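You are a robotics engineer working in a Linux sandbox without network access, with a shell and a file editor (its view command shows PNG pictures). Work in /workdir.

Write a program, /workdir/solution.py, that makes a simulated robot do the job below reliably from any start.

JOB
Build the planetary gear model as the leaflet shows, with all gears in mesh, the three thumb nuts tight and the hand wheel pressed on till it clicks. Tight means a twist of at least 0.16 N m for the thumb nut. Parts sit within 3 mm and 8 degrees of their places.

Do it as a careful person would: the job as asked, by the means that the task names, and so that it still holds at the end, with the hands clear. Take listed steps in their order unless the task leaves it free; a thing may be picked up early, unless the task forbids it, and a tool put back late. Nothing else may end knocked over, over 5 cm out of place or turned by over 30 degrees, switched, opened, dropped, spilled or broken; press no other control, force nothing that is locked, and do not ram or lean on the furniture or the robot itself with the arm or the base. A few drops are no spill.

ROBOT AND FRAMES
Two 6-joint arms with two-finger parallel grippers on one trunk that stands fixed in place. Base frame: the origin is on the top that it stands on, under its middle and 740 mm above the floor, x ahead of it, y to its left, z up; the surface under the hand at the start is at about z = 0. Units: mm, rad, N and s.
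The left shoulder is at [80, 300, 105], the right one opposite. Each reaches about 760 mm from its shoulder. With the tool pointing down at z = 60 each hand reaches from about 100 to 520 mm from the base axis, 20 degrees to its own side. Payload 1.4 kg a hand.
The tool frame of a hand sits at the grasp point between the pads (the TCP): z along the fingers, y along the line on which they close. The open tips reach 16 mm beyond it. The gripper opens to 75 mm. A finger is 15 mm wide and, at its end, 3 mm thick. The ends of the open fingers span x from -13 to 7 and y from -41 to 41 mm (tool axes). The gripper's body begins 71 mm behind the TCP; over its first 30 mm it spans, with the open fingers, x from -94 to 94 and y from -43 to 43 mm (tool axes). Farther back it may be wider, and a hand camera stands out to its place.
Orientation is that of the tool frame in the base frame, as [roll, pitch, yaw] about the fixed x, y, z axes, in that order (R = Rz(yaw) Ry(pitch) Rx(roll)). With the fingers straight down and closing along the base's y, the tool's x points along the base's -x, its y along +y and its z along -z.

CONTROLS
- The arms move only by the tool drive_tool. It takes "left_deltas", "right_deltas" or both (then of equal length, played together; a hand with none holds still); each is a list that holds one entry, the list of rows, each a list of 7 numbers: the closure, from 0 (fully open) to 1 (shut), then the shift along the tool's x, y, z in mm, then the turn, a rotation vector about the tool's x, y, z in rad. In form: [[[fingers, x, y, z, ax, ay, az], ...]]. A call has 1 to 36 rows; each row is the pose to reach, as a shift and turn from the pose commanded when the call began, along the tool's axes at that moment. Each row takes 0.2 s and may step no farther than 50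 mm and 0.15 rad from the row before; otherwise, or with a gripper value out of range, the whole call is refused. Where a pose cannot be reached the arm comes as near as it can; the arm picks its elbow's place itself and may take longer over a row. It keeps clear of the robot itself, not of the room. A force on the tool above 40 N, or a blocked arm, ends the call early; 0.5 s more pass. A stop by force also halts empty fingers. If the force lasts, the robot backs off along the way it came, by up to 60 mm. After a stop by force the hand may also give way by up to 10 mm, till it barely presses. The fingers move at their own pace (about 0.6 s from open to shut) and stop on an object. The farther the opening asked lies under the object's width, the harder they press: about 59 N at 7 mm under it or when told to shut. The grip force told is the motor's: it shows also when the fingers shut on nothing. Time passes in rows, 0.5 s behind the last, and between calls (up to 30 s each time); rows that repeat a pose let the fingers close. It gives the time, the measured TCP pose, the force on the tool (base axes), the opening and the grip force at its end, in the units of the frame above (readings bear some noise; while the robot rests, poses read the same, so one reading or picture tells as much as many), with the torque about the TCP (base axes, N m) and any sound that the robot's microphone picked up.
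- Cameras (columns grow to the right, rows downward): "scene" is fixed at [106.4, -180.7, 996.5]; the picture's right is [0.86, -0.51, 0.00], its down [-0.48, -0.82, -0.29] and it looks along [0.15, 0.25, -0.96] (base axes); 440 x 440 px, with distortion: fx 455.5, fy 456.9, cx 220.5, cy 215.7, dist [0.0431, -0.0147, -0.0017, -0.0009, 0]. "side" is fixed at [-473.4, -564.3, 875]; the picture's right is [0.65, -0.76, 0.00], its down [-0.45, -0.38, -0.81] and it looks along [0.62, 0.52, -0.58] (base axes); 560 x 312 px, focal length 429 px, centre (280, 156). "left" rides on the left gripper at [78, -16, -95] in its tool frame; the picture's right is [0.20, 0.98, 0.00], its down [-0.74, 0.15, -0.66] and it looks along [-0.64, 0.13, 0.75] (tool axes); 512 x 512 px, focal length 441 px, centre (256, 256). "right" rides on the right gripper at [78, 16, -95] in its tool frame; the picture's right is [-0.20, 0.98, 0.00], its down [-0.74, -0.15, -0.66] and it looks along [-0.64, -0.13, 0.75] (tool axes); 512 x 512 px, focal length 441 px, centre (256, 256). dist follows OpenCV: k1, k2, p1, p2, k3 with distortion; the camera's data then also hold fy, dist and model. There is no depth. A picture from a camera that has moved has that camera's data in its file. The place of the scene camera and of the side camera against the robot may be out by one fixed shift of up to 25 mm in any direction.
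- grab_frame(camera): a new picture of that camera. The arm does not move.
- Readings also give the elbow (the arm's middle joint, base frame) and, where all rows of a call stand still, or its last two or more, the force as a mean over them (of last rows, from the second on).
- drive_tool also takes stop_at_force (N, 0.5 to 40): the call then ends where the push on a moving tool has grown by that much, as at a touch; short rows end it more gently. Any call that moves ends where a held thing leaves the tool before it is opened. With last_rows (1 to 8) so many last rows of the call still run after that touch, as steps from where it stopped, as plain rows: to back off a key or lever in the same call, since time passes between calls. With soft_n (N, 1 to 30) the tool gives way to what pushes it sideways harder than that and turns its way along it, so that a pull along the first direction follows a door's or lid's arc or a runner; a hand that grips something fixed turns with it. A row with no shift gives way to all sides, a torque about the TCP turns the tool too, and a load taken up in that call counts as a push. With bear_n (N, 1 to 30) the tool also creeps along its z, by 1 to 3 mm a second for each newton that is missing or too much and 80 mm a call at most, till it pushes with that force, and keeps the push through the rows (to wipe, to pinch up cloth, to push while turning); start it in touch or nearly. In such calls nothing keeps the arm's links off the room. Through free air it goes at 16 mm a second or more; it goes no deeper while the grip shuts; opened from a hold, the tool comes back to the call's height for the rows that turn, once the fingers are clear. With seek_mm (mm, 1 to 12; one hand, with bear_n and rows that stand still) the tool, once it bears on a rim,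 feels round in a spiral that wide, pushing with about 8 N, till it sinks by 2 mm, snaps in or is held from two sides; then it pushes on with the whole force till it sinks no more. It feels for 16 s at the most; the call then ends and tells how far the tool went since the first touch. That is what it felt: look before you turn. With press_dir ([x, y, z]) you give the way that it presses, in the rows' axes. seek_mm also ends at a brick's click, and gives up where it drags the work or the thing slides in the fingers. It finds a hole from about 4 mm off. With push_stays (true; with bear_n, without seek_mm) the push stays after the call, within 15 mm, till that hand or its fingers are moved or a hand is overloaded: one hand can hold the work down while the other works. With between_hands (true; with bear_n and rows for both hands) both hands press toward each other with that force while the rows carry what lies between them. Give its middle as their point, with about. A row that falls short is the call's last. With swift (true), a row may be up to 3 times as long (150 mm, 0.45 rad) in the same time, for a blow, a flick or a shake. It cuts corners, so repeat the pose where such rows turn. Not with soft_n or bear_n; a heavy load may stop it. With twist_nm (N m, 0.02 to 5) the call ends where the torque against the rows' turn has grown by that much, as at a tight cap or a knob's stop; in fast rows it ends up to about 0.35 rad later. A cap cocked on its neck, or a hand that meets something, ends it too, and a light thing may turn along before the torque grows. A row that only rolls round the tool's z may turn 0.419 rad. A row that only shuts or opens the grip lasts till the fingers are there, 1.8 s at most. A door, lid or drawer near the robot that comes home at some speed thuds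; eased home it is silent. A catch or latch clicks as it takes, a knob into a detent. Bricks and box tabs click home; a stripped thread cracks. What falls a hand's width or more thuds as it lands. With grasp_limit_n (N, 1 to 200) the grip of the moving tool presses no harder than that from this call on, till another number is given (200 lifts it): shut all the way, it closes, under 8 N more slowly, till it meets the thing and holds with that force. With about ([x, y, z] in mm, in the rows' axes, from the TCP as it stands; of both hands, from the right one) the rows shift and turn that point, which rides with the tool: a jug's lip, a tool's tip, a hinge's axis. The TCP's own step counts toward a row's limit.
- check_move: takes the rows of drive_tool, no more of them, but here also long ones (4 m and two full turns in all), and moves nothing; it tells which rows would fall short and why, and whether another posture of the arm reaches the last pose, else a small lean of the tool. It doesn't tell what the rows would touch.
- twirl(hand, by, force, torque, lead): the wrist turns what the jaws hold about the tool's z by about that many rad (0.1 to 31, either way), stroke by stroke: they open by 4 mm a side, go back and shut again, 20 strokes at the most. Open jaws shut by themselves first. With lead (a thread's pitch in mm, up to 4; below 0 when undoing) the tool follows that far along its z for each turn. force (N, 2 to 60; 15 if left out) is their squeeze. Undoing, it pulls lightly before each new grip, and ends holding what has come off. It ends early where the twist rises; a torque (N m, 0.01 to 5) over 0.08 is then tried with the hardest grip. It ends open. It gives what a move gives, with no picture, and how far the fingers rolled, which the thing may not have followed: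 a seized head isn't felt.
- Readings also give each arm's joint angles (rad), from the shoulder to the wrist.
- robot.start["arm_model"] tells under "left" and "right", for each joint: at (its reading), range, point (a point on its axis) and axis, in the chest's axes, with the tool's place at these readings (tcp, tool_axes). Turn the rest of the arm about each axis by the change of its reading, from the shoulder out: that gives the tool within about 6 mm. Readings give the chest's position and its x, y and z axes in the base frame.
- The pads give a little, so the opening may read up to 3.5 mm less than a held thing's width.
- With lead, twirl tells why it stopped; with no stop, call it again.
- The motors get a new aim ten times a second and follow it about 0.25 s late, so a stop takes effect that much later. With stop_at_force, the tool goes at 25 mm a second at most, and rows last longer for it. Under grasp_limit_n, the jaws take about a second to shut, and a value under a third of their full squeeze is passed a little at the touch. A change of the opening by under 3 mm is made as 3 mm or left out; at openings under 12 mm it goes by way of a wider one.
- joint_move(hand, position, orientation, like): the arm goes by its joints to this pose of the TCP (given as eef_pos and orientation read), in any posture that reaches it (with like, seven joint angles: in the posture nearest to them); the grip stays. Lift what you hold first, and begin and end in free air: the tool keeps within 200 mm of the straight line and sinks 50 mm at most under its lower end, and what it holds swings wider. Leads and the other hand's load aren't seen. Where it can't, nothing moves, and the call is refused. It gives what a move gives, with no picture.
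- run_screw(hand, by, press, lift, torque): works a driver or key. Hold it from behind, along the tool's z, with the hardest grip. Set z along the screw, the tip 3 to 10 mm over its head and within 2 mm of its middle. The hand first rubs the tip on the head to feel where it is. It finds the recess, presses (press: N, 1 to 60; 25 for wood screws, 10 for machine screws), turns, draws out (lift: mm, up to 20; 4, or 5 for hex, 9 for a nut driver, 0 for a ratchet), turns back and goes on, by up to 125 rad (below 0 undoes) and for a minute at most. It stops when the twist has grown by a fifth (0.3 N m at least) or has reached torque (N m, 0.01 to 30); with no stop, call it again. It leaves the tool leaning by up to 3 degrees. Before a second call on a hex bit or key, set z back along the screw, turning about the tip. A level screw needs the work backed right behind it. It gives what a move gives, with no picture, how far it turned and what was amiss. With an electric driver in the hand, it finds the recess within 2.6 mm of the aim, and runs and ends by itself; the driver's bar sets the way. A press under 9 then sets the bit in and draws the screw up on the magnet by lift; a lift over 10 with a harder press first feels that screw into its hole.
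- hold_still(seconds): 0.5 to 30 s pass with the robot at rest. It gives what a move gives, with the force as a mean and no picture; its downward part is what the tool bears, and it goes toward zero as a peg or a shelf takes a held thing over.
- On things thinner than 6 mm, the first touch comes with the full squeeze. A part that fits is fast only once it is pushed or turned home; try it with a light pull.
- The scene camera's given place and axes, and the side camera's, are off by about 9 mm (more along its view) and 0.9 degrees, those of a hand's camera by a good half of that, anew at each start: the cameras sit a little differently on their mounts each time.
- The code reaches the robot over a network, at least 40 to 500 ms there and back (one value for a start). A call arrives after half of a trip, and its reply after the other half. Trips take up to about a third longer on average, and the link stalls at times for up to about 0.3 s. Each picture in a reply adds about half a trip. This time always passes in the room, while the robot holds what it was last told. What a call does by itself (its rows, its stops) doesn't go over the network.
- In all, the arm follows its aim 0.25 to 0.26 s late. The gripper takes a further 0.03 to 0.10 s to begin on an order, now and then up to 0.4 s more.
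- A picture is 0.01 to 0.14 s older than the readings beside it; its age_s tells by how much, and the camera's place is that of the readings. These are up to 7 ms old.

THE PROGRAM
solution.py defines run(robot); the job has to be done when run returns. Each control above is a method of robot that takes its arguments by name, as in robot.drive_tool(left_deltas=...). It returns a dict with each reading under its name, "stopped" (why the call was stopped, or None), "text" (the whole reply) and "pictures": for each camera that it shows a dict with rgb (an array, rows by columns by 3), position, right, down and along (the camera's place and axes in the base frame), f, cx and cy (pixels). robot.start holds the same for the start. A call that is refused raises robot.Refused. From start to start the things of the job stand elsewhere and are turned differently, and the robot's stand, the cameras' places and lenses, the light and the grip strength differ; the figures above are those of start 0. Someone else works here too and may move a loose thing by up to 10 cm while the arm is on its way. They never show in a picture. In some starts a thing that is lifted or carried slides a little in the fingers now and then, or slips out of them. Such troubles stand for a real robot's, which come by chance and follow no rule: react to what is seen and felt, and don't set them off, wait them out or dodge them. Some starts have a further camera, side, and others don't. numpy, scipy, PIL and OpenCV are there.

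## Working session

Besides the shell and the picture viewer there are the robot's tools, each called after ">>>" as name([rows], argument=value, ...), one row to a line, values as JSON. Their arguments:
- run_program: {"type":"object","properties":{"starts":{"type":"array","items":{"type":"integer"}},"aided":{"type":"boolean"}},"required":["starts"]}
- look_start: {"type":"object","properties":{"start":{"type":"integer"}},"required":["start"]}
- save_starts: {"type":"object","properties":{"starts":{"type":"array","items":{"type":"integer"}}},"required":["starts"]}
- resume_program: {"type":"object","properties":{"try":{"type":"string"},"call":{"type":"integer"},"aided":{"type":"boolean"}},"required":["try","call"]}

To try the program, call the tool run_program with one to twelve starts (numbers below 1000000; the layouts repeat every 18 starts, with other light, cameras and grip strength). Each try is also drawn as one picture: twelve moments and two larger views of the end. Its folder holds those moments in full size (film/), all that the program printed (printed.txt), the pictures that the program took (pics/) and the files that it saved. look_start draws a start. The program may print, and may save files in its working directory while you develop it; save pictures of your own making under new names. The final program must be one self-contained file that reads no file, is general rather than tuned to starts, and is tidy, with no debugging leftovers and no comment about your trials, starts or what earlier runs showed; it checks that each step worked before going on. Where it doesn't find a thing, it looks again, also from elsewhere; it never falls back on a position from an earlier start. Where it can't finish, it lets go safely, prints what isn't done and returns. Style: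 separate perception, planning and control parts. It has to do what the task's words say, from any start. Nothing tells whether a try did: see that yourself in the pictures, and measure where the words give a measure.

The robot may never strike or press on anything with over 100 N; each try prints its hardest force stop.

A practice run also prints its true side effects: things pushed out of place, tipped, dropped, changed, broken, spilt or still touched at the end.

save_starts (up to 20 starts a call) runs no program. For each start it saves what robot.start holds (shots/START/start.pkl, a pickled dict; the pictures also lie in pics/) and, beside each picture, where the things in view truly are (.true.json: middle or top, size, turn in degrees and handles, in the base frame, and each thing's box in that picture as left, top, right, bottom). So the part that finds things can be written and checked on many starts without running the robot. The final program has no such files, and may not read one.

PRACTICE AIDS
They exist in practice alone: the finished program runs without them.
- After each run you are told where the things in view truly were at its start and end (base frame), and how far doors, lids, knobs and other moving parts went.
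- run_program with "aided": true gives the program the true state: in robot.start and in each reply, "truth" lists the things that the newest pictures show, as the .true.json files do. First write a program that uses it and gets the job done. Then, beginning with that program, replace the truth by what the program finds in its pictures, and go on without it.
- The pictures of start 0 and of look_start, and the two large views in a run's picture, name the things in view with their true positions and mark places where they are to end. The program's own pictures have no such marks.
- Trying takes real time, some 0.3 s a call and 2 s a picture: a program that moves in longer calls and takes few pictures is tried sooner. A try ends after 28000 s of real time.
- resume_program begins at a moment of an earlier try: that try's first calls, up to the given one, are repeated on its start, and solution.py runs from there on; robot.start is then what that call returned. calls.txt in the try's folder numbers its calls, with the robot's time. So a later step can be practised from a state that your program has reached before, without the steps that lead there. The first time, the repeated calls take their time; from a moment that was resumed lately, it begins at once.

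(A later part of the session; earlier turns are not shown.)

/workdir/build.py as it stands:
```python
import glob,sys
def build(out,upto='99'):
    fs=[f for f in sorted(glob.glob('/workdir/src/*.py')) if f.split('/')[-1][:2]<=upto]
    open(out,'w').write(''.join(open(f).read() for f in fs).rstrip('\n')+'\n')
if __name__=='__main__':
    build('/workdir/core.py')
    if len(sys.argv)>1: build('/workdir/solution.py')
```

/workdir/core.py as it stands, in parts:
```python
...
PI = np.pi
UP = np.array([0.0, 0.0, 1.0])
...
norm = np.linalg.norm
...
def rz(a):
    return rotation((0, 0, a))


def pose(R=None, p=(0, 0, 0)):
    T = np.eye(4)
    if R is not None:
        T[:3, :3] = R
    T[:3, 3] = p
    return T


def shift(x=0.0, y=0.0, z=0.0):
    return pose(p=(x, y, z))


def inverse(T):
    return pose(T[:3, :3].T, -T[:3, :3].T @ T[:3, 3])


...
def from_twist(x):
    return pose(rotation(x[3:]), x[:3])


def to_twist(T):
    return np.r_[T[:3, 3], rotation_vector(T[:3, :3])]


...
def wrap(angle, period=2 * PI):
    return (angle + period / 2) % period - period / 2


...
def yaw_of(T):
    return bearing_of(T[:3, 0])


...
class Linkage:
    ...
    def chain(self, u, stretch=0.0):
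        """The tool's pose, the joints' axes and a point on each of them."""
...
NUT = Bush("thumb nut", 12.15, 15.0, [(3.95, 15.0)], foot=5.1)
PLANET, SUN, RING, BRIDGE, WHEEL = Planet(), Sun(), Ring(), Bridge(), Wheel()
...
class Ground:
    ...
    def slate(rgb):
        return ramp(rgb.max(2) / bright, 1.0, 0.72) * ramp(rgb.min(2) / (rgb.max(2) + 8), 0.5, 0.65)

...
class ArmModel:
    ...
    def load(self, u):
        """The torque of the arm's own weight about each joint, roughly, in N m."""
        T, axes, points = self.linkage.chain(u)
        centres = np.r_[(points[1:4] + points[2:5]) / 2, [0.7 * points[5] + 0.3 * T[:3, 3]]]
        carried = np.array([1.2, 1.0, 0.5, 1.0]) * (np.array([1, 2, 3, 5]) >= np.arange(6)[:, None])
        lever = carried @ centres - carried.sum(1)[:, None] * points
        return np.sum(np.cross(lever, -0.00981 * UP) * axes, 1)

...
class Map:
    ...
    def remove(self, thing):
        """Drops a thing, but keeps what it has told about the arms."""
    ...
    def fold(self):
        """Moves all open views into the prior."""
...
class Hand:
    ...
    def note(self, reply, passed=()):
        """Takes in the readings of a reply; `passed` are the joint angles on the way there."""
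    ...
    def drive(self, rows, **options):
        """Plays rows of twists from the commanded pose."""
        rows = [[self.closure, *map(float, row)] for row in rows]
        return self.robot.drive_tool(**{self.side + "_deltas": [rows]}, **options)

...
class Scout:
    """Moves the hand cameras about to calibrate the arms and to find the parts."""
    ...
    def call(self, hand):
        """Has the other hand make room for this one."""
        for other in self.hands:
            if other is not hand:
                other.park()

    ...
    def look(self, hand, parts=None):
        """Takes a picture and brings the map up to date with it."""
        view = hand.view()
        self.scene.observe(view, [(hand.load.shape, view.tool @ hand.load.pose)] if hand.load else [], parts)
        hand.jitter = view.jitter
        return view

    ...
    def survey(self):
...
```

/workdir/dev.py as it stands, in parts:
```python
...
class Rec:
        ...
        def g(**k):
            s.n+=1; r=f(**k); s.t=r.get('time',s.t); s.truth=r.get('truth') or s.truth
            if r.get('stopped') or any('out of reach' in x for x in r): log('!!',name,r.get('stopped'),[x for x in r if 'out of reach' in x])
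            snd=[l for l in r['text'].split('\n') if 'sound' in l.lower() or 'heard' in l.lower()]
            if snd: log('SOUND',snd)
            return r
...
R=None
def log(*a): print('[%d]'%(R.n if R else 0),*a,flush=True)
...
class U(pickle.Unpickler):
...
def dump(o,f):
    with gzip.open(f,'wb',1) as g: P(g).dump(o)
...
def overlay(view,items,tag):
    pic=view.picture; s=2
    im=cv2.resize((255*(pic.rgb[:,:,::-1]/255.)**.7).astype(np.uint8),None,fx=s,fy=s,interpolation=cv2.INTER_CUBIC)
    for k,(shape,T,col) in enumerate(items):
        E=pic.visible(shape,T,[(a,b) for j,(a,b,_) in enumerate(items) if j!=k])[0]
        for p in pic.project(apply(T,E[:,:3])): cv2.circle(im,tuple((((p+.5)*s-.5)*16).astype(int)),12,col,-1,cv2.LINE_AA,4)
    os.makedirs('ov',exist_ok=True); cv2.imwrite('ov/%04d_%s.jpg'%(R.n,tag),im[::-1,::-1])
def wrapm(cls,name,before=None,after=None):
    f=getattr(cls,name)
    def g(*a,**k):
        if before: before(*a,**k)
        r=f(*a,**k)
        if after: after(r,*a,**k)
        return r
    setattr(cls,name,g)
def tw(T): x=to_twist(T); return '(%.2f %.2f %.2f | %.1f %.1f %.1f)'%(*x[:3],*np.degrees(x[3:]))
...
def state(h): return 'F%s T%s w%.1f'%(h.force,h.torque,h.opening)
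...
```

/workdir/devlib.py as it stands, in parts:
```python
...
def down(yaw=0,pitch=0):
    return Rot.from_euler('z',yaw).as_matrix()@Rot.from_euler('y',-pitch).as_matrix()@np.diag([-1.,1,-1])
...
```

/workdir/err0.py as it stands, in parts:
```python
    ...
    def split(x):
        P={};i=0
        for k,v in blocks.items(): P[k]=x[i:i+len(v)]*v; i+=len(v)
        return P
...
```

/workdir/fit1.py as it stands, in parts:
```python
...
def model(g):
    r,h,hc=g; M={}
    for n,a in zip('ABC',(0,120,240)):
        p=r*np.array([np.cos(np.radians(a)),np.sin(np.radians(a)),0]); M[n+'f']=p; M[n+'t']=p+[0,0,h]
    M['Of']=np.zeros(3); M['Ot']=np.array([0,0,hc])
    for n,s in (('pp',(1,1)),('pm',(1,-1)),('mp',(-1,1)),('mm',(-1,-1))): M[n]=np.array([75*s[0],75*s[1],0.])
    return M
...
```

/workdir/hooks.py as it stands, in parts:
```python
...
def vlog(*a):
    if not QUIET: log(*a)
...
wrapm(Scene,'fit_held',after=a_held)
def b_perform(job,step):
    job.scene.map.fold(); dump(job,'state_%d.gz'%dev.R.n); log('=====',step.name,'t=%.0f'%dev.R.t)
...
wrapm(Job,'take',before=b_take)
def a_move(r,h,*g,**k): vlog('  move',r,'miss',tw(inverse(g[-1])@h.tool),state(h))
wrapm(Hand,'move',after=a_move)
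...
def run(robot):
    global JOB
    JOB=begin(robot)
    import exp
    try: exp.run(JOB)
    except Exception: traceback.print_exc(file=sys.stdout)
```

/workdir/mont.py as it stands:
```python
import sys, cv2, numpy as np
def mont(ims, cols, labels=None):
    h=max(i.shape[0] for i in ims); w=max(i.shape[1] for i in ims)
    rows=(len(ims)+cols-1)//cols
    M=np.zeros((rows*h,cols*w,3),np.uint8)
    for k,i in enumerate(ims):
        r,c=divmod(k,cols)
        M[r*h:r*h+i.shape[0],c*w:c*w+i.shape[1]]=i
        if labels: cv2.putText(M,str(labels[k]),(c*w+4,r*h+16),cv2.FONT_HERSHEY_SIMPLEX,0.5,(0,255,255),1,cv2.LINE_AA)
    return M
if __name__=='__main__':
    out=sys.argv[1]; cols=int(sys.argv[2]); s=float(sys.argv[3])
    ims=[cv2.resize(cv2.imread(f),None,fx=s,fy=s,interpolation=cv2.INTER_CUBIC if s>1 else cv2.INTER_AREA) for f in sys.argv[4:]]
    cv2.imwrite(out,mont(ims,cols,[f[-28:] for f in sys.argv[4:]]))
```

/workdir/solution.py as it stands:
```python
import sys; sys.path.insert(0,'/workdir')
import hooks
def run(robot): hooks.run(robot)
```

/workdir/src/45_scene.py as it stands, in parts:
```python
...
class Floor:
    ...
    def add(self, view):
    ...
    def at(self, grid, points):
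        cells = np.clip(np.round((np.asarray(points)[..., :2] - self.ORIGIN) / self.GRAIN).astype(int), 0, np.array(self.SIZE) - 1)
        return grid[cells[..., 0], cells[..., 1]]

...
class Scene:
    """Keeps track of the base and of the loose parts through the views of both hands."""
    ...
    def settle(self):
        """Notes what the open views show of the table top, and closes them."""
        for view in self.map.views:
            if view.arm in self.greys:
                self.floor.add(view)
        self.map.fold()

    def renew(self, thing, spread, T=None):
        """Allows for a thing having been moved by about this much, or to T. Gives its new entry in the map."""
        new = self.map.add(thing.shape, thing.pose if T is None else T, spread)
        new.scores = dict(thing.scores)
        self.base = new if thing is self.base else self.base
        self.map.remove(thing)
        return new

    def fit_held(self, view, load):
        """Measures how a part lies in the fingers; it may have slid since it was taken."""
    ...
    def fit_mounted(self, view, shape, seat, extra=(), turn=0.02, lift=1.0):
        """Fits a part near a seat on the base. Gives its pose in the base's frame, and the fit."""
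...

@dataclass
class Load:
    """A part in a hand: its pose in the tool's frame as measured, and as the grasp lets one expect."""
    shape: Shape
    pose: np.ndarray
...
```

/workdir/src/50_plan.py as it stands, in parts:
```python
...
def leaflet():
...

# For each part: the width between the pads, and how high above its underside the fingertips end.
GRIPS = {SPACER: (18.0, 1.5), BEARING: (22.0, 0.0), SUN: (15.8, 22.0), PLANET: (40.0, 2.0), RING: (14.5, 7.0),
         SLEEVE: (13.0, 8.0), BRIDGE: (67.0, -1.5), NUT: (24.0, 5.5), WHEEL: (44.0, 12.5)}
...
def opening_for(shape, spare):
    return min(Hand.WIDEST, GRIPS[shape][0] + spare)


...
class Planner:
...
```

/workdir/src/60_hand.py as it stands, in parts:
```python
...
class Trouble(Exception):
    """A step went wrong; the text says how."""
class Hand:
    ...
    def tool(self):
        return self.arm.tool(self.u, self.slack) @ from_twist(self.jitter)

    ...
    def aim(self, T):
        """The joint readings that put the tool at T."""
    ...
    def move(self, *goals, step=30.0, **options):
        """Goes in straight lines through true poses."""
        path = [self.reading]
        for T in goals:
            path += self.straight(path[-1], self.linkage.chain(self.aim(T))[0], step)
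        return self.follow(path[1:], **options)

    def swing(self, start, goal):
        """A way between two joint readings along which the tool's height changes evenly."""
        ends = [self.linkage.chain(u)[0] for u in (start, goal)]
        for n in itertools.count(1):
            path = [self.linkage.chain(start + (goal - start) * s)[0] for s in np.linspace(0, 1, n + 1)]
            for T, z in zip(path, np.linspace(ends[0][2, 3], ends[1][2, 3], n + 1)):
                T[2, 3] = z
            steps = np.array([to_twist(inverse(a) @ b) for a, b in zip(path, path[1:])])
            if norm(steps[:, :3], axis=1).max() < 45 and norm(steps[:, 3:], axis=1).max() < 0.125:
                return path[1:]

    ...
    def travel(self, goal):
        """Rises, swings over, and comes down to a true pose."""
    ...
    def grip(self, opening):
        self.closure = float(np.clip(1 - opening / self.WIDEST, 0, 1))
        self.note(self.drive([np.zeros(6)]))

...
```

View /workdir/view/a.png

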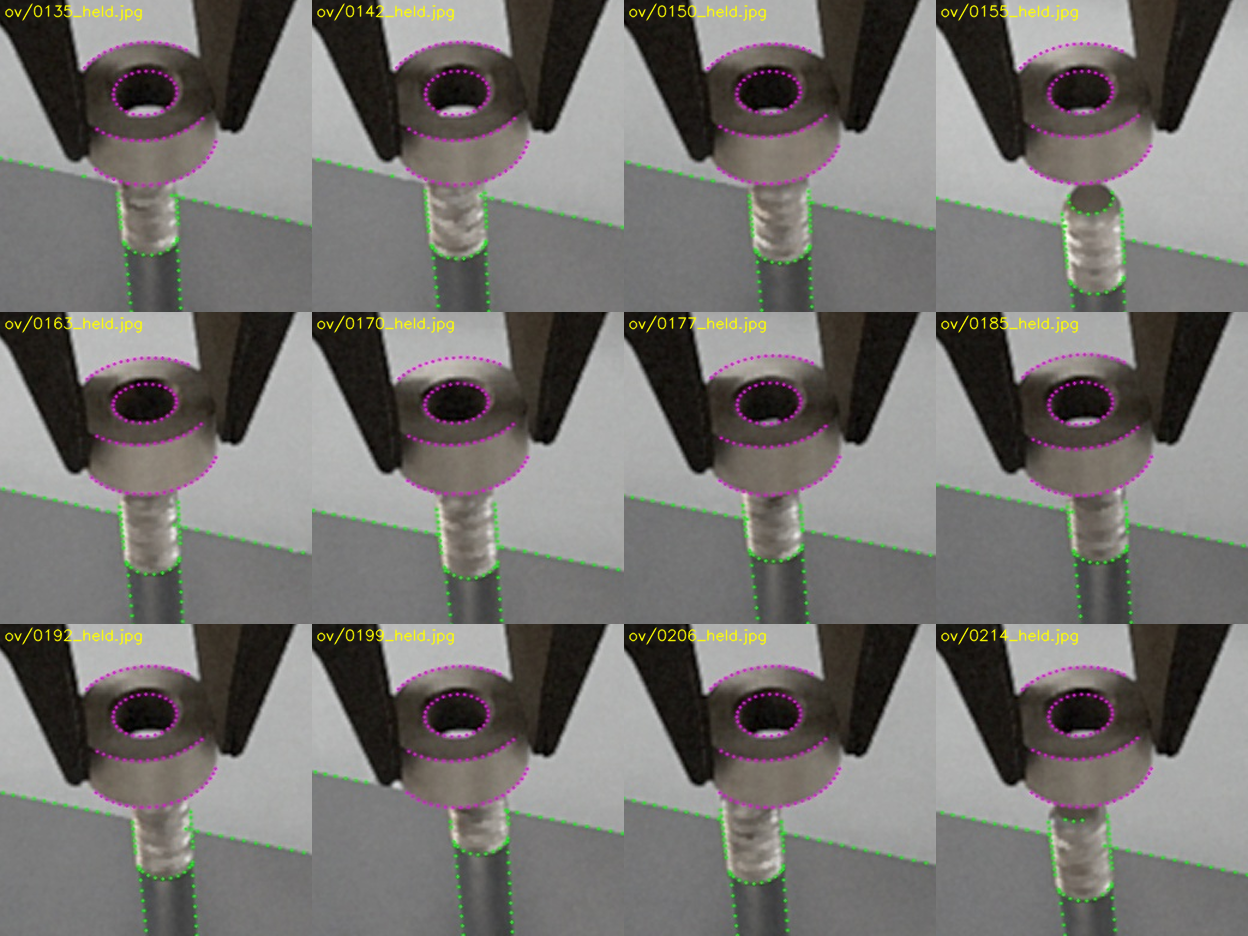

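```bash
cd /workdir; python3 - <<'E'
s=open('src/60_hand.py').read()
s=s.replace('''    def swing(self''','''    def settle(self, goal, within=0.6, tries=3):
        """Comes down onto a true pose. The joints stick, so each try ends with the same descent."""
        self.move(goal, step=6)
        for _ in range(tries):
            miss = self.tool[:3, 3] - goal[:3, 3]
            if norm(miss[:2]) < within and abs(miss[2]) < 2 * within:
                break
            self.move(*(shift(*0.3 * miss + z * UP) @ goal for z in (7, 7, 3.5, 0)))

    def swing(self''')
open('src/60_hand.py','w').write(s)
s=open('src/45_scene.py').read()
s=s.replace('''

@dataclass
class Load:''','''
    def fit_gears(self, view, extra=()):
        """Measures how the mounted gears are turned."""
        for k, (shape, T) in enumerate(self.model.mounted):
            if shape in (SUN, PLANET):
                found, fit = self.fit_mounted(view, shape, T, extra, turn=0.15, lift=0.3)
                if fit.score > 0.4 and fit.seen > 0.2:
                    self.model.mounted[k] = shape, pose(rz(yaw_of(found)), T[:3, 3])


@dataclass
class Load:''')
open('src/45_scene.py','w').write(s)
s=open('src/50_plan.py').read()
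s=s.replace('''# For each part: the width''','''def meshed(shape, seat, mounted):
    """A seat, turned as little as it takes for a gear's teeth to fall between those of its neighbours."""
    if shape not in (PLANET, RING):
        return seat
    turns = [PI / 12 - yaw_of(T) if s is SUN else yaw_of(T) for s, T in mounted if s is (SUN if shape is PLANET else PLANET)]
    planet = np.angle(np.exp(12j * np.array(turns)).sum()) / 12
    wanted = planet if shape is PLANET else planet / 3 + PI / 36
    return seat @ pose(rz(wrap(wanted - yaw_of(seat), shape.period)))


# For each part: the width''')
open('src/50_plan.py','w').write(s)
E
cat > src/80_job.py <<'E'


# ======================================================================
# Control: the job
# ======================================================================

class Job:
    def __init__(self, robot):
        self.hands = [Hand(robot, side) for side in ("left", "right")]
        self.scene = Scene(hand.arm for hand in self.hands)
        self.scout = Scout(self.scene, self.hands)
        self.steps = leaflet()
        self.scout.needed = [step.shape for step in self.steps]
        self.planner = None

    def choose(self, step, avoid):
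        """The part to take for a step, and the plan for it."""
        things = sorted((t for t in self.scene.parts if t.shape is step.shape), key=trust, reverse=True)
        seat = self.scene.base.pose @ meshed(step.shape, shift(*step.at), self.scene.model.mounted)
        plans = [(self.planner.plan(step, seat, thing, avoid), thing) for thing in things[:self.scout.needed.count(step.shape)]]
        plans = [(plan, thing) for plan, thing in plans if plan]
        if not plans:
            raise Trouble(f"no {step.shape.name} is within reach")
        return min(plans, key=lambda item: item[0].cost)

    def take(self, plan, thing):
        hand, shape = plan.hand, thing.shape
        self.scout.call(hand)
        hand.closure = 0.0
        hand.travel(shift(z=45) @ thing.pose @ plan.grasp)
        thing = self.scene.renew(thing, (3, 3, 3, 0.05, 0.05, 0.1))
        above = shape.height - GRIPS[shape][1] + 7
        for k in range(2):
            view = self.scout.look(hand)
            if thing not in view.fits:
                raise Trouble(f"the {shape.name} is not where it was seen")
            if k:
                hand.grip(opening_for(shape, 10))
            hand.settle(thing.pose @ shift(z=above - 3 * k) @ plan.grasp, tries=2 * k, within=1.0)
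        hand.move(thing.pose @ plan.grasp, step=4)
        if (inverse(thing.pose) @ hand.tool)[2, 3] > plan.grasp[2, 3] + 0.8:
            hand.move(thing.pose @ plan.grasp)
        miss = to_twist(inverse(hand.tool) @ thing.pose @ plan.grasp)
        expected = from_twist(miss * (1, 0, 1, 0, 1, 0)) @ inverse(plan.grasp)
        hand.grip(GRIPS[shape][0] - 10)
        hand.load = Load(shape, expected, expected, hand.opening)
        self.scene.map.remove(thing)
        hand.move(shift(z=10) @ hand.tool, shift(z=40) @ hand.tool, step=8)

    def release(self, hand, rise):
        hand.grip(hand.opening + 8)
        hand.load = None
        hand.move(shift(z=rise) @ hand.tool, step=12)

    def set_down(self, plan):
        hand, shape = plan.hand, plan.hand.load.shape
        hand.travel(shift(z=20) @ plan.goal @ inverse(hand.load.pose))
        self.scene.fit_held(self.scout.look(hand), hand.load)
        for z in (6, -1.5):
            hand.move(shift(z=z) @ plan.goal @ inverse(hand.load.pose), step=5)
        T = hand.tool @ hand.load.pose
        thing = self.scene.map.add(shape, pose(rz(yaw_of(T)), T[:3, 3] * (1, 1, 0)), (2, 2, 1, 0.01, 0.01, 0.03))
        thing.scores[None] = 1.5
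        self.release(hand, 35)

    def sight(self, hand, seat):
        """Measures the base, the part in the hand and the gears it must mesh with. Gives the seat, turned to suit these."""
        view = self.scout.look(hand, [])
        self.scene.fit_held(view, hand.load)
        if hand.load.shape in (PLANET, RING):
            self.scene.fit_gears(view, [(hand.load.shape, view.tool @ hand.load.pose)])
        return meshed(hand.load.shape, seat, self.scene.model.mounted)

    def over(self, hand, seat, height):
        """The tool's pose that holds its part over a seat, this high above the slate."""
        return self.scene.base.pose @ shift(z=height - seat[2, 3]) @ seat @ inverse(hand.load.pose)

    def height(self, hand):
        return (inverse(self.scene.base.pose) @ hand.tool @ hand.load.pose)[2, 3]

    def mount(self, step, plan):
        hand, scene = plan.hand, self.scene
        seat = inverse(scene.base.pose) @ plan.goal
        hand.travel(self.over(hand, seat, 64))
        scene.renew(scene.base, (1, 1, 5, 0.05, 0.05, 0.01))
        seat = self.sight(hand, seat)
        hand.move(self.over(hand, seat, 58))
        hand.move(self.over(hand, seat, step.entry + 6), step=10)
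        for _ in range(6):
            seat = self.sight(hand, seat)
            hand.settle(self.over(hand, seat, step.entry + 2.5))
            hand.move(self.over(hand, seat, step.entry - 8), step=2.5)
            if self.height(hand) < step.entry - 4.5:
                hand.move(self.over(hand, seat, step.at[2] - 2), step=6)
                if self.height(hand) < step.at[2] + 1.5:
                    break
            hand.move(*(self.over(hand, seat, step.entry + z) for z in (12, 12, 7)), step=8)
        else:
            raise Trouble(f"the {step.name} does not go on")
        self.release(hand, 58 - step.at[2] - GRIPS[step.shape][1] + 8)
        scene.model.mounted.append((step.shape, seat))
        view = self.scout.look(hand, [])
        scene.fit_mounted(view, step.shape, seat, turn=0.1)
        scene.fit_gears(view)

    def perform(self, step):
        while True:
            self.scene.map.fold()
            plan, thing = self.choose(step, [])
            self.take(plan, thing)
            if not plan.relay:
                break
            self.set_down(plan)
        self.mount(step, plan)
        self.scout.needed.remove(step.shape)

    def run(self):
        if not self.planner:
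            self.scout.survey()
            self.planner = Planner(self.scene, self.hands)
        while self.steps:
            self.perform(self.steps[0])
            self.steps.pop(0)
E
python3 build.py; python3 - <<'E'
s=open('/workdir/hooks.py').read()
s=s.replace("def b_perform","""def a_mounted(r,scene,v,shape,seat,*a,**k):
    vlog(' mounted',shape.name,'%.2f seen %.2f'%(r[1].score,r[1].seen),tw(inverse(seat)@r[0]),'yaw %.1f'%np.degrees(wrap(yaw_of(r[0]),shape.period or 7)))
    overlay(v,[(t.shape,g.pose,(0,255,0)) for t,g in v.fits.items()]+[(shape,r[1].pose,(255,0,255))],'on_'+shape.name[:3])
wrapm(Scene,'fit_mounted',after=a_mounted)
def b_perform""")
s=s.replace("vlog('  move',r,'miss',tw(inverse(g[-1])@h.tool),state(h))","vlog('  move' if r else '  MOVE FAILED',(h.tool[:3,3]-g[-1][:3,3]).round(1),'F',h.force,*(['part',(inverse(JOB.scene.base.pose)@h.tool@h.load.pose)[:3,3].round(1)] if h.load else []))")
s=s.replace("    try: exp.run(JOB)","    import contextlib\n    try:\n        with open('log.txt','w') as f, contextlib.redirect_stdout(f): exp.run(JOB)")
open('/workdir/hooks.py','w').write(s)
E
cat > exp.py <<'E'
from dev import *
def run(job):
    while job.steps[0].shape is not NUT:
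        job.perform(job.steps[0]); job.steps.pop(0)
    dump(job,'state_%d.gz'%job.hands[0].robot.n)
E
```

```text
(no output)
```

>>> resume_program(try="008_start5", call=120)

```text
start 5: the program ran to its end; ended at 181 s after 22 calls; force stops 0; side effects: none; picture: runs/012_start5/film.png
truly, at the start (base frame, mm): slate gear base middle [324.0, 37.0, 38.0], turned -90.0 degrees; gear spacer middle [280.0, -105.0, 10.0], turned -90.0 degrees; gear spacer middle [280.0, -165.0, 10.0], turned -90.0 degrees; gear spacer middle [280.0, -225.0, 10.0], turned -90.0 degrees; gear spacer middle [280.0, -285.0, 10.0], turned -90.0 degrees; planet bearing middle [338.0, -105.0, 18.0], turned -90.0 degrees; planet gear middle [292.0, 393.0, 12.0], turned -90.0 degrees; pillar sleeve middle [396.0, -105.0, 15.0], turned -90.0 degrees; planet bearing middle [338.0, -165.0, 18.0], turned -90.0 degrees; planet gear middle [292.0, 321.0, 12.0], turned -90.0 degrees; pillar sleeve middle [396.0, -165.0, 15.0], turned -90.0 degrees; planet bearing middle [338.0, -225.0, 18.0], turned -90.0 degrees; planet gear middle [292.0, 249.0, 12.0], turned -90.0 degrees; pillar sleeve middle [396.0, -225.0, 15.0], turned -90.0 degrees; sun gear middle [151.0, 302.0, 23.0], turned 6.0 degrees; ring gear middle [420.0, 343.0, 16.0], turned -90.0 degrees
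truly, at the end (base frame, mm): slate gear base middle [324.0, 37.0, 38.0], turned -90.0 degrees; gear spacer middle [280.0, -105.0, 10.0], turned -90.0 degrees; gear spacer middle [280.0, -165.0, 10.0], turned -90.0 degrees; gear spacer middle [360.0, 38.0, 29.0], turned -60.0 degrees; gear spacer middle [323.0, 37.0, 29.0], turned -32.0 degrees; planet bearing middle [338.0, -105.0, 18.0], turned -90.0 degrees; planet gear middle [292.0, 393.0, 12.0], turned -90.0 degrees; pillar sleeve middle [396.0, -105.0, 15.0], turned -90.0 degrees; planet bearing middle [338.0, -165.0, 18.0], turned -90.0 degrees; planet gear middle [292.0, 321.0, 12.0], turned -90.0 degrees; pillar sleeve middle [396.0, -165.0, 15.0], turned -90.0 degrees; planet bearing middle [338.0, -225.0, 18.0], turned -90.0 degrees; planet gear middle [292.0, 249.0, 12.0], turned -90.0 degrees; pillar sleeve middle [396.0, -225.0, 15.0], turned -90.0 degrees; sun gear middle [151.0, 302.0, 23.0], turned 6.0 degrees; ring gear middle [420.0, 343.0, 16.0], turned -90.0 degrees
[120] resumed /workdir/runs/008_start5/state_120.gz
Traceback (most recent call last):
  File "/workdir/hooks.py", line 34, in run
    with open('log.txt','w') as f, contextlib.redirect_stdout(f): exp.run(JOB)
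                                                                  ~~~~~~~^^^^^
  File "/workdir/exp.py", line 3, in run
    while job.steps[0].shape is not NUT:
          ~~~~~~~~~^^^
IndexError: list index out of range
```

```bash
cd /workdir; cat runs/012_start5/log.txt | cut -c1-160; sed -i 's/^def run(job):/def run(job):\n    job.steps=leaflet()[len(job.scene.model.mounted):]/' exp.py
```

```text
[120] ===== spacer on post 1 t=0
[120] take right spacer(284,-233,6.1 t0|1.81/7) cost 1.9  tilt 0.20
[122] look right jit (-0.00 0.06 -0.01 | -0.0 -0.0 0.0) spac:0.77 slee:0.70 bear:0.60 thum:0.64 hand:0.69 spac:0.78
[123]   move [ 0.5 -0.1  0.7] F [ 0.6 -0.2  0.5]
[124] look right jit (0.19 0.32 0.10 | -0.0 -0.0 -0.1) spac:0.77 slee:0.68 bear:0.61 thum:0.70 hand:0.74 spac:0.80
[125]   grip 28.0 F[-0.7  0.4  1.3] T[ 0.    0.   -0.02] w28.7 0.2
[126]   move [-0.4 -0.3 -0.1] F [ 0.2 -0.2  0.5]
[127]   move [1.1 0.1 0.7] F [-0.1  0.   0.3]
[128]   grip 8.0 F[-0.6 -0.1 -0.4] T[ 0.02 -0.01  0.02] w16.7 57.1
[129]   move [ 0.5  0.4 -3.2] F [-0.1  0.7 -0.1] part [ -45.6 -262.7   17.5]
[131] look right jit (0.11 0.01 0.33 | -0.0 -0.0 -0.0) base:0.68
[131]  held 0.66 seen 0.65 (0.63 -0.01 0.09 | -0.1 0.8 -0.0) part in base (36.84 0.24 66.85 | -0.2 0.5 30.2)
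[132]   move [-1.6 -1.6 -2.4] F [2.  3.2 1.2] part [34.2 -1.8 55.6]
[133]   move [ 0.1  0.6 -0.2] F [-1.1 -1.  -0.7] part [36.2  0.6 56.8]
[134] look right jit (-0.07 -0.20 0.04 | -0.0 -0.0 0.0) base:0.66
[134]  held 0.63 seen 0.65 (0.65 -0.01 0.08 | -0.1 0.8 -0.0) part in base (36.90 -0.03 57.61 | 0.1 -0.2 29.8)
[135]   move [-0.5 -0.5 -0.1] F [2.  2.5 0.3] part [35.5 -0.5 53.4]
[136]   move [ 0.9 -0.2 -0.4] F [2.  1.7 1.3] part [36.8 -0.3 53.1]
[137]   move [-0.1 -0.1  0.1] F [1.5 1.8 0.4] part [36.1 -0.3 53.5]
[138]   move [ 0.1  0.4 -0.4] F [0.9 1.7 1.6] part [36.1  0.5 42.6]
[139]   move [-0.   0.7  1.6] F [ 0.2 -0.1  0.6] part [36.   0.8 -0.4]
[140]   grip 24.7 F[0.7 1.  1.4] T[-0.05 -0.01  0.01] w24.7 0.1
[141]   move [1.3 1.  1.2] F [-0.7 -0.3 -0.3]
[142] look right jit (-0.24 -0.09 -0.15 | -0.0 -0.0 0.0) base:0.64
[142]  mounted spacer 0.77 seen 0.70 (-0.12 -0.11 0.34 | -0.4 -0.4 -0.0) yaw 30.0
```

>>> resume_program(try="008_start5", call=120)

```text
start 5: the program ran to its end; ended at 288 s after 109 calls; force stops 0; side effects: gear bearing2 is still touched; picture: runs/013_start5/film.png
truly, at the start (base frame, mm): slate gear base middle [324.0, 37.0, 38.0], turned -90.0 degrees; gear spacer middle [280.0, -105.0, 10.0], turned -90.0 degrees; gear spacer middle [280.0, -165.0, 10.0], turned -90.0 degrees; gear spacer middle [280.0, -225.0, 10.0], turned -90.0 degrees; gear spacer middle [280.0, -285.0, 10.0], turned -90.0 degrees; planet bearing middle [338.0, -105.0, 18.0], turned -90.0 degrees; planet gear middle [292.0, 393.0, 12.0], turned -90.0 degrees; pillar sleeve middle [396.0, -105.0, 15.0], turned -90.0 degrees; planet bearing middle [338.0, -165.0, 18.0], turned -90.0 degrees; planet gear middle [292.0, 321.0, 12.0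], turned -90.0 degrees; pillar sleeve middle [396.0, -165.0, 15.0], turned -90.0 degrees; planet bearing middle [338.0, -225.0, 18.0], turned -90.0 degrees; planet gear middle [292.0, 249.0, 12.0], turned -90.0 degrees; pillar sleeve middle [396.0, -225.0, 15.0], turned -90.0 degrees; sun gear middle [151.0, 302.0, 23.0], turned 6.0 degrees; ring gear middle [420.0, 343.0, 16.0], turned -90.0 degrees
truly, at the end (base frame, mm): slate gear base middle [327.0, 37.0, 50.0], turned -92.0 degrees; gear spacer middle [312.0, 68.0, 38.0], turned -3.0 degrees; gear spacer middle [309.0, 6.0, 38.0], turned -168.0 degrees; gear spacer middle [364.0, 35.0, 48.0], turned -65.0 degrees; gear spacer middle [328.0, 37.0, 41.0], turned -35.0 degrees; planet bearing middle [338.0, -105.0, 18.0], turned -90.0 degrees; planet gear middle [292.0, 393.0, 12.0], turned -90.0 degrees; pillar sleeve middle [396.0, -105.0, 15.0], turned -90.0 degrees; planet bearing middle [338.0, -165.0, 18.0], turned -90.0 degrees; planet gear middle [292.0, 321.0, 12.0], turned -90.0 degrees; pillar sleeve middle [396.0, -165.0, 15.0], turned -90.0 degrees; planet bearing middle [361.0, 36.0, 66.0], turned -48.0 degrees; planet gear middle [292.0, 249.0, 12.0], turned -90.0 degrees; pillar sleeve middle [396.0, -225.0, 15.0], turned -90.0 degrees; sun gear middle [151.0, 302.0, 23.0], turned 6.0 degrees; ring gear middle [420.0, 343.0, 16.0], turned -90.0 degrees
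[120] resumed /workdir/runs/008_start5/state_120.gz
Traceback (most recent call last):
  File "/workdir/hooks.py", line 34, in run
    with open('log.txt','w') as f, contextlib.redirect_stdout(f): exp.run(JOB)
                                                                  ~~~~~~~^^^^^
  File "/workdir/exp.py", line 5, in run
    job.perform(job.steps[0]); job.steps.pop(0)
    ~~~~~~~~~~~^^^^^^^^^^^^^^
  File "/workdir/dev.py", line 42, in g
    r=f(*a,**k)
  File "/workdir/core.py", line 1723, in perform
    self.mount(step, plan)
    ~~~~~~~~~~^^^^^^^^^^^^
  File "/workdir/core.py", line 1700, in mount
    hand.settle(self.over(hand, seat, step.entry + 2.5))
    ~~~~~~~~~~~^^^^^^^^^^^^^^^^^^^^^^^^^^^^^^^^^^^^^^^^^
  File "/workdir/core.py", line 1453, in settle
    self.move(goal, step=6)
    ~~~~~~~~~^^^^^^^^^^^^^^
  File "/workdir/dev.py", line 42, in g
    r=f(*a,**k)
  File "/workdir/core.py", line 1448, in move
    path += self.straight(path[-1], self.linkage.chain(self.aim(T))[0], step)
                                                       ~~~~~~~~^^^
  File "/workdir/core.py", line 1436, in aim
    raise Trouble(f"the {self.side} hand cannot reach a pose")
core.Trouble: the right hand cannot reach a pose
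```

```bash
cd /workdir/runs/013_start5; awk '/bearing on post 1/{p=1} p' log.txt | cut -c1-150 | head -70; ls ov | tail -8
```

```text
[186] ===== bearing on post 1 t=236
[186] take right bearing(342,-234,14.0 t0|0.92/7) cost 2.0  tilt 0.20
[188] look right jit (-0.05 -0.17 -0.36 | 0.0 -0.0 0.1) slee:0.72 bear:0.76 thum:0.66 hand:0.75 bear:0.70
[189]   move [ 1.1  0.  -0.2] F [-0.5 -0.5  0.1]
[190] look right jit (0.44 0.40 -0.11 | 0.0 -0.0 -0.0) slee:0.71 bear:0.73 thum:0.63 bear:0.76
[191]   grip 32.0 F[0.1 0.5 0.2] T[-0.04  0.   -0.01] w31.9 0.0
[192]   move [-0.5 -0.1  0.1] F [0.9 0.2 0.9]
[193]   move [1.1 0.2 0.3] F [-0.9 -0.5  1.4]
[194]   grip 12.0 F[-0.1  0.   1.6] T[-0.05  0.    0.01] w20.7 51.1
[195]   move [-0.6 -0.3 -2.2] F [ 0.1  0.6 -0.9] part [  12.8 -264.8   26.4]
[197] look right jit (-0.00 0.04 -0.27 | -0.0 -0.0 0.0) base:0.58
[197]  held 0.76 seen 0.74 (0.11 -0.05 -0.33 | -0.4 0.1 0.0) part in base (34.77 -0.71 64.83 | -0.4 -0.4 44.8)
[198]   move [ 0.1 -0.6  2.2] F [-1.4  0.1 -0.6] part [36.2 -0.7 60.2]
[199]   move [ 0.5  0.5 -1.6] F [-2.2 -0.9 -1.6] part [36.5  0.5 55.4]
[200] look right jit (0.44 0.37 0.42 | -0.0 0.0 -0.0) base:0.59
[200]  held 0.72 seen 0.74 (0.05 -0.01 -0.29 | -0.3 0.1 0.0) part in base (35.69 0.09 54.96 | 0.1 0.2 45.3)
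[201]   move [0.6 0.4 0.6] F [0.9 1.1 0. ] part [36.6  0.4 54.1]
[202]   move [-1.  -1.1 -1.5] F [0.9 1.9 0.6] part [35.1 -1.1 52.2]
[203]   move [ 0.7  0.1 -0.2] F [-1.3  0.1  0.7] part [36.4 -0.1 52.9]
[204]   move [-1.3  0.8  4.9] F [1.1 0.9 5.4] part [34.8  1.  47.9]
[205]   move [ 0.5  0.6 -2.4] F [0.7 0.9 0.6] part [36.4  0.6 55.6]
[206] look right jit (-0.04 0.14 0.10 | -0.0 -0.0 0.0) base:0.58
[206]  held 0.73 seen 0.74 (0.09 -0.02 -0.32 | -0.3 0.1 0.0) part in base (37.11 0.21 56.03 | 0.2 0.1 44.9)
[207]   move [ 0.3  0.  -1.3] F [2.5 3.  0.5] part [36.3 -0.1 52.2]
[208]   move [ 0.1 -0.3  0.3] F [ 0.8  1.3 -0.6] part [36.2 -0.3 53.4]
[209]   move [ 0.4 -0.5  5.8] F [-0.6 -1.   9.7] part [36.6 -0.5 48.8]
[210]   move [ 0.2  0.6 -4.2] F [0.2 0.1 0.8] part [36.1  0.7 53.8]
[211] look right jit (-0.28 -0.27 -0.28 | 0.0 -0.0 -0.0) base:0.59
[211]  held 0.74 seen 0.74 (0.02 -0.01 -0.24 | -0.2 0.3 0.0) part in base (36.61 -0.07 54.51 | 0.2 0.4 45.0)
[212]   move [-0.8  0.4 -2.8] F [1.9 2.1 1.3] part [35.1  0.3 50.7]
[213]   move [-0.5 -0.   0.1] F [1.3 2.4 1.7] part [35.2  0.  52.8]
[214]   move [1.  0.5 0.7] F [0.5 1.2 0.2] part [36.8  0.5 53.9]
[215]   move [ 0.1 -0.1 -1.6] F [ 1.6  0.8 -0.1] part [36.4  0.1 52. ]
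[216]   move [0.3 0.1 5.1] F [1.6 1.3 7.7] part [36.4  0.3 48.1]
[217]   move [-0.5 -0.8 -3.1] F [1.3 0.6 0.6] part [35.4 -0.9 54.9]
[218] look right jit (0.20 0.31 0.14 | -0.0 0.0 0.0) base:0.58
[218]  held 0.73 seen 0.74 (0.04 -0.01 -0.26 | -0.2 0.1 0.0) part in base (35.06 -1.32 54.55 | 0.0 0.3 45.0)
[219]   move [-0.3 -0.6  1.2] F [-1.4 -2.1 -0.6] part [35.6 -0.6 54.7]
[220]   move [-0.4  0.1 -3. ] F [ 0.4  0.6 -0.2] part [35.4 -0.1 50.8]
[221]   move [0.4 0.5 1.2] F [2.1 2.  0.7] part [36.3  0.5 53.9]
[222]   move [-0.7  0.8  3.9] F [0.7 0.2 7.8] part [35.4  0.9 46.9]
[223]   move [ 0.3 -0.5 -2.7] F [ 0.7  1.  -0.3] part [36.4 -0.6 55.3]
[224] look right jit (-0.10 0.34 -0.19 | -0.1 -0.0 0.0) base:0.56
[224]  held 0.73 seen 0.74 (0.06 -0.01 -0.26 | -0.2 0.1 0.0) part in base (36.54 -0.94 55.83 | -0.2 -0.0 45.0)
[225]   move [-0.3 -0.4  0.6] F [0.2 0.8 0.6] part [35.7 -0.4 54.1]
[226]   move [0.1 0.5 3.2] F [-1.5 -0.1  6.3] part [36.2  0.6 46.2]
[227]   move [-0.3 -0.3  8.6] F [-1.4 -1.1 20.1] part [35.9 -0.1 14.6]
[228]   move [  1.4  -0.4 -18.9] F [  0.4   0.3 -10.1] part [37.2 -1.  39. ]
[229] look right jit (0.00 0.00 0.00 | 0.0 0.0 0.0) 
[229]  held 0.48 seen 0.62 (0.00 0.00 0.00 | 0.0 0.0 0.0) part in base (38.16 -1.36 38.60 | -0.1 -6.2 44.9)
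0190_look.jpg
0197_held.jpg
0200_held.jpg
0206_held.jpg
0211_held.jpg
0218_held.jpg
0224_held.jpg
0229_held.jpg
```

```bash
cd /workdir; echo /workdir/runs/013_start5/state_186.gz > resume.txt; cat > exp.py <<'E'
from dev import *
import hooks
def run(job):
    step=job.steps[0]; S=job.scene
    plan,thing=job.choose(step,[]); job.take(plan,thing); h=plan.hand
    seat=inverse(S.base.pose)@plan.goal; O=lambda z:job.over(h,seat,z)
    h.travel(O(64)); job.sight(h,seat); h.move(O(58)); job.sight(h,seat); h.settle(O(53.5))
    for k in range(14):
        h.note(h.drive([np.r_[UP@h.reading[:3,:3]*-2,0,0,0]])); log(tw(inverse(S.base.pose)@h.tool@h.load.pose),state(h))
    job.sight(h,seat)
    h.grip(30); L=h.load; h.load=None; h.note(h.drive([np.zeros(6)]*4)); log(tw(inverse(S.base.pose)@h.tool@L.pose),state(h))
    job.scout.look(h,[])
    h.move(shift(z=40)@h.tool); job.scout.look(h,[])
E
```

```text
(no output)
```

>>> resume_program(try="013_start5", call=186)

```text
start 5: the program ran to its end; ended at 274 s after 38 calls; force stops 0; side effects: none; picture: runs/014_start5/film.png
truly, at the start (base frame, mm): slate gear base middle [324.0, 37.0, 38.0], turned -90.0 degrees; gear spacer middle [280.0, -105.0, 10.0], turned -90.0 degrees; gear spacer middle [280.0, -165.0, 10.0], turned -90.0 degrees; gear spacer middle [280.0, -225.0, 10.0], turned -90.0 degrees; gear spacer middle [280.0, -285.0, 10.0], turned -90.0 degrees; planet bearing middle [338.0, -105.0, 18.0], turned -90.0 degrees; planet gear middle [292.0, 393.0, 12.0], turned -90.0 degrees; pillar sleeve middle [396.0, -105.0, 15.0], turned -90.0 degrees; planet bearing middle [338.0, -165.0, 18.0], turned -90.0 degrees; planet gear middle [292.0, 321.0, 12.0], turned -90.0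 degrees; pillar sleeve middle [396.0, -165.0, 15.0], turned -90.0 degrees; planet bearing middle [338.0, -225.0, 18.0], turned -90.0 degrees; planet gear middle [292.0, 249.0, 12.0], turned -90.0 degrees; pillar sleeve middle [396.0, -225.0, 15.0], turned -90.0 degrees; sun gear middle [151.0, 302.0, 23.0], turned 6.0 degrees; ring gear middle [420.0, 343.0, 16.0], turned -90.0 degrees
truly, at the end (base frame, mm): slate gear base middle [324.0, 37.0, 38.0], turned -90.0 degrees; gear spacer middle [305.0, 68.0, 29.0], turned 0.0 degrees; gear spacer middle [306.0, 6.0, 29.0], turned -166.0 degrees; gear spacer middle [360.0, 37.0, 29.0], turned -62.0 degrees; gear spacer middle [323.0, 37.0, 29.0], turned -32.0 degrees; planet bearing middle [338.0, -106.0, 18.0], turned -90.0 degrees; planet gear middle [292.0, 393.0, 12.0], turned -90.0 degrees; pillar sleeve middle [396.0, -106.0, 15.0], turned -90.0 degrees; planet bearing middle [338.0, -166.0, 18.0], turned -90.0 degrees; planet gear middle [292.0, 321.0, 12.0], turned -90.0 degrees; pillar sleeve middle [396.0, -166.0, 15.0], turned -90.0 degrees; planet bearing middle [360.0, 38.0, 70.0], turned -46.0 degrees; planet gear middle [292.0, 249.0, 12.0], turned -90.0 degrees; pillar sleeve middle [396.0, -226.0, 15.0], turned -90.0 degrees; sun gear middle [151.0, 302.0, 23.0], turned 6.0 degrees; ring gear middle [420.0, 343.0, 16.0], turned -90.0 degrees
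[186] resumed /workdir/runs/013_start5/state_186.gz
```

```bash
cd /workdir/runs/014_start5; tail -26 log.txt | cut -c1-150; cat > /workdir/ovc.py <<'E'
import cv2,glob,sys
sys.path.insert(0,'/workdir')
from mont import mont
# usage: ovc.py cols scale x0 y0 x1 y1 files
a=sys.argv; x0,y0,x1,y1=map(int,a[3:7]); s=float(a[2])
cv2.imwrite('/workdir/view/a.png',mont([cv2.resize(cv2.imread(f)[y0:y1,x0:x1],None,fx=s,fy=s,interpolation=cv2.INTER_CUBIC if s>1 else cv2.INTER_AREA) for f in a[7:]],int(a[1]),[f.split('/')[-1] for f in a[7:]]))
E
python3 ../../ovc.py 4 1 370 480 690 1000 $(ls ov/* | tail -4)
```

```text
[200]  held 0.75 seen 0.70 (0.23 0.23 0.12 | -0.1 0.0 0.0) part in base (34.64 -1.68 55.13 | -0.2 0.5 44.9)
[201]   move [0.7 0.4 1.9] F [0.3 0.4 1.3] part [36.7  0.5 55.4]
[202]   move [-0.3 -0.6 -3. ] F [2.2 1.5 0.8] part [35.9 -0.5 51.1]
[203]   move [0.4 0.9 2.5] F [0.1 0.  0.3] part [36.4  0.8 55.3]
[204]   move [-0.4 -0.6 -1.9] F [1.9 2.6 1.6] part [35.7 -0.3 52.2]
[205] (35.75 0.51 50.32 | 0.1 0.1 45.2) F[0.9 0.6 0.9] T[-0.01 -0.03 -0.01] w20.7
[206] (35.16 1.02 48.90 | 0.2 0.1 45.2) F[1.8 1.4 1.5] T[-0.05 -0.01  0.01] w20.7
[207] (35.04 1.03 48.45 | 0.4 -0.2 45.3) F[0.5 0.9 4.3] T[-0.03  0.02 -0.01] w20.7
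[208] (35.25 0.73 48.04 | 0.5 -0.3 45.2) F[0.5 1.1 7.3] T[-0.01  0.    0.04] w20.7
[209] (35.19 0.83 46.92 | 0.5 -0.4 45.2) F[1.4 1.7 6.8] T[ 0.02  0.02 -0.01] w20.7
[210] (35.20 0.82 45.70 | 0.5 -0.5 45.2) F[ 1.   0.7 10.3] T[-0.02  0.01 -0.03] w20.7
[211] (35.18 0.86 45.29 | 0.6 -0.6 45.3) F[ 0.8  0.7 12.5] T[-0.01  0.01  0.02] w20.7
[212] (35.05 0.93 45.07 | 0.6 -0.7 45.3) F[ 0.5  0.5 13.4] T[ 0.   -0.02 -0.01] w20.7
[213] (35.51 0.67 44.36 | 0.6 -0.8 45.2) F[-3.2 -0.7 14.2] T[-0.03  0.    0.02] w20.7
[214] (35.17 0.89 42.85 | 0.7 -0.7 45.3) F[-0.4 -0.6 17.9] T[-0.01  0.    0.03] w20.7
[215] (35.15 0.90 42.52 | 0.8 -1.0 45.3) F[-0.3 -1.2 19.7] T[-0.01  0.01 -0.02] w20.7
[216] (35.40 0.66 41.00 | 0.8 -1.1 45.2) F[-1.  -0.5 19.8] T[0.   0.   0.01] w20.7
[217] (34.93 0.81 39.47 | 0.8 -1.0 45.2) F[-0.5 -1.1 19.1] T[ 0.03  0.02 -0.01] w20.7
[218] (35.10 0.93 38.06 | 0.8 -1.0 45.3) F[-1.1 -1.2 19.9] T[-0.01  0.   -0.01] w20.7
[219] look right jit (-0.68 -0.09 -2.06 | -0.0 -0.1 0.0) base:0.60
[219]  held 0.69 seen 0.65 (0.35 0.19 0.06 | -0.0 0.1 -0.0) part in base (36.59 0.58 40.86 | 1.1 -1.2 45.2)
[220]   grip 30.0 F[-0.5  0.2  0.5] T[0.03 0.02 0.  ] w29.8 0.1
[221] (36.45 0.66 42.60 | 1.2 -1.4 45.1) F[1.1 0.6 0.9] T[-0.04  0.01 -0.01] w29.8
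[222] look right jit (0.17 0.14 0.22 | 0.0 0.0 0.0) base:0.54
[223]   move [  1.2   2.1 -14.2] F [-2.  -1.7 -0.8]
[224] look right jit (0.13 0.28 0.30 | -0.0 -0.0 0.0) base:0.51
```

View /workdir/view/a.png

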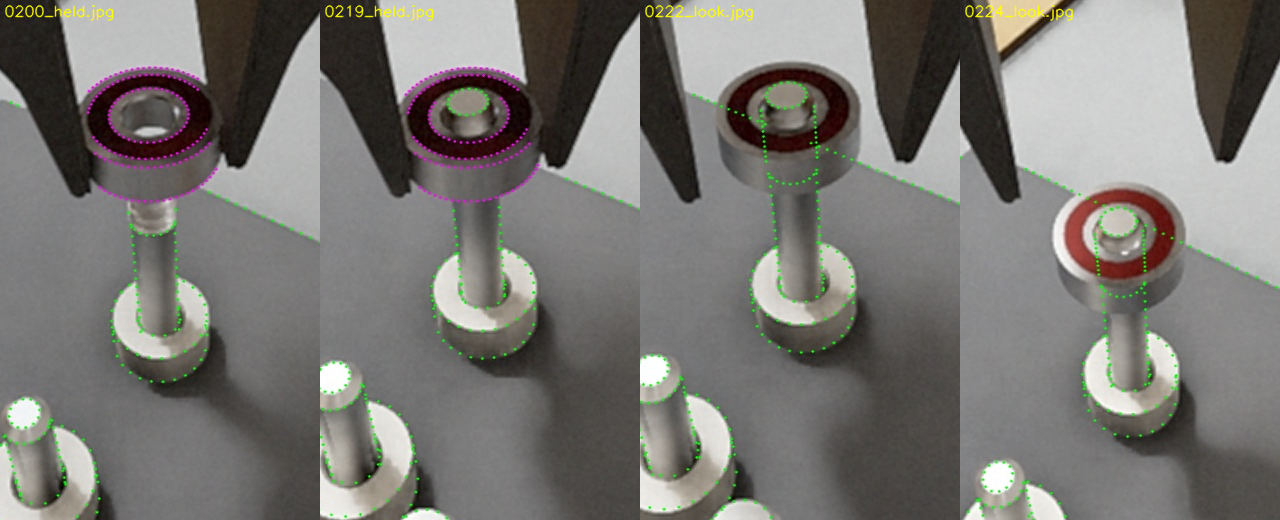

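```bash
cd /workdir; python3 - <<'E'
s=open('src/60_hand.py').read()
s=s.replace('''    def swing(self''','''    def way_down(self):
        """The direction, in the axes of the rows, in which the tool truly goes straight down."""
        way = (inverse(self.reading) @ self.linkage.chain(self.aim(shift(z=-20) @ self.tool))[0])[:3, 3]
        return [float(x) for x in way / norm(way)]

    def press(self, force, seconds):
        self.note(self.drive([np.zeros(6)] * round(5 * seconds), bear_n=force, press_dir=self.way_down()))

    def swing(self''')
open('src/60_hand.py','w').write(s)
E
python3 build.py; cat > exp.py <<'E'
from dev import *
import hooks,dev
def run(job):
    step=job.steps[0]; S=job.scene
    plan,thing=job.choose(step,[]); job.take(plan,thing); h=plan.hand
    seat=inverse(S.base.pose)@plan.goal; O=lambda z:job.over(h,seat,z)
    h.travel(O(64)); job.sight(h,seat); h.move(O(58)); job.sight(h,seat); h.settle(O(53.5))
    def rep(t): log(t,dev.R.t,tw(inverse(S.base.pose)@h.tool@L.pose),state(h))
    L=h.load
    for f,t in((12,1.5),(30,2),(30,3),(30,2)):
        h.press(f,t); rep('press %d'%f); print([l for l in h.reply['text'].split('\n') if l[:4] not in('left','righ','ches','time')])
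        h.note(h.drive([np.zeros(6)]*2)); rep('  still')
    job.sight(h,seat)
    h.grip(30); h.load=None; rep('open')
    h.move(shift(z=50)@h.tool); v=job.scout.look(h,[]); S.fit_mounted(v,step.shape,seat)
E
```

```text
(no output)
```

>>> resume_program(try="013_start5", call=186)

```text
start 5: the program ran to its end; ended at 276 s after 29 calls; force stops 0; side effects: none; picture: runs/015_start5/film.png
truly, at the start (base frame, mm): slate gear base middle [324.0, 37.0, 38.0], turned -90.0 degrees; gear spacer middle [280.0, -105.0, 10.0], turned -90.0 degrees; gear spacer middle [280.0, -165.0, 10.0], turned -90.0 degrees; gear spacer middle [280.0, -225.0, 10.0], turned -90.0 degrees; gear spacer middle [280.0, -285.0, 10.0], turned -90.0 degrees; planet bearing middle [338.0, -105.0, 18.0], turned -90.0 degrees; planet gear middle [292.0, 393.0, 12.0], turned -90.0 degrees; pillar sleeve middle [396.0, -105.0, 15.0], turned -90.0 degrees; planet bearing middle [338.0, -165.0, 18.0], turned -90.0 degrees; planet gear middle [292.0, 321.0, 12.0], turned -90.0 degrees; pillar sleeve middle [396.0, -165.0, 15.0], turned -90.0 degrees; planet bearing middle [338.0, -225.0, 18.0], turned -90.0 degrees; planet gear middle [292.0, 249.0, 12.0], turned -90.0 degrees; pillar sleeve middle [396.0, -225.0, 15.0], turned -90.0 degrees; sun gear middle [151.0, 302.0, 23.0], turned 6.0 degrees; ring gear middle [420.0, 343.0, 16.0], turned -90.0 degrees
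truly, at the end (base frame, mm): slate gear base middle [324.0, 37.0, 38.0], turned -90.0 degrees; gear spacer middle [305.0, 68.0, 29.0], turned 0.0 degrees; gear spacer middle [306.0, 6.0, 29.0], turned -166.0 degrees; gear spacer middle [360.0, 38.0, 29.0], turned -62.0 degrees; gear spacer middle [323.0, 37.0, 29.0], turned -32.0 degrees; planet bearing middle [338.0, -106.0, 18.0], turned -90.0 degrees; planet gear middle [292.0, 393.0, 12.0], turned -90.0 degrees; pillar sleeve middle [396.0, -106.0, 15.0], turned -90.0 degrees; planet bearing middle [338.0, -166.0, 18.0], turned -90.0 degrees; planet gear middle [292.0, 321.0, 12.0], turned -90.0 degrees; pillar sleeve middle [396.0, -166.0, 15.0], turned -90.0 degrees; planet bearing middle [360.0, 38.0, 36.0], turned -45.0 degrees; planet gear middle [292.0, 249.0, 12.0], turned -90.0 degrees; pillar sleeve middle [396.0, -226.0, 15.0], turned -90.0 degrees; sun gear middle [151.0, 302.0, 23.0], turned 6.0 degrees; ring gear middle [420.0, 343.0, 16.0], turned -90.0 degrees
[186] resumed /workdir/runs/013_start5/state_186.gz
```

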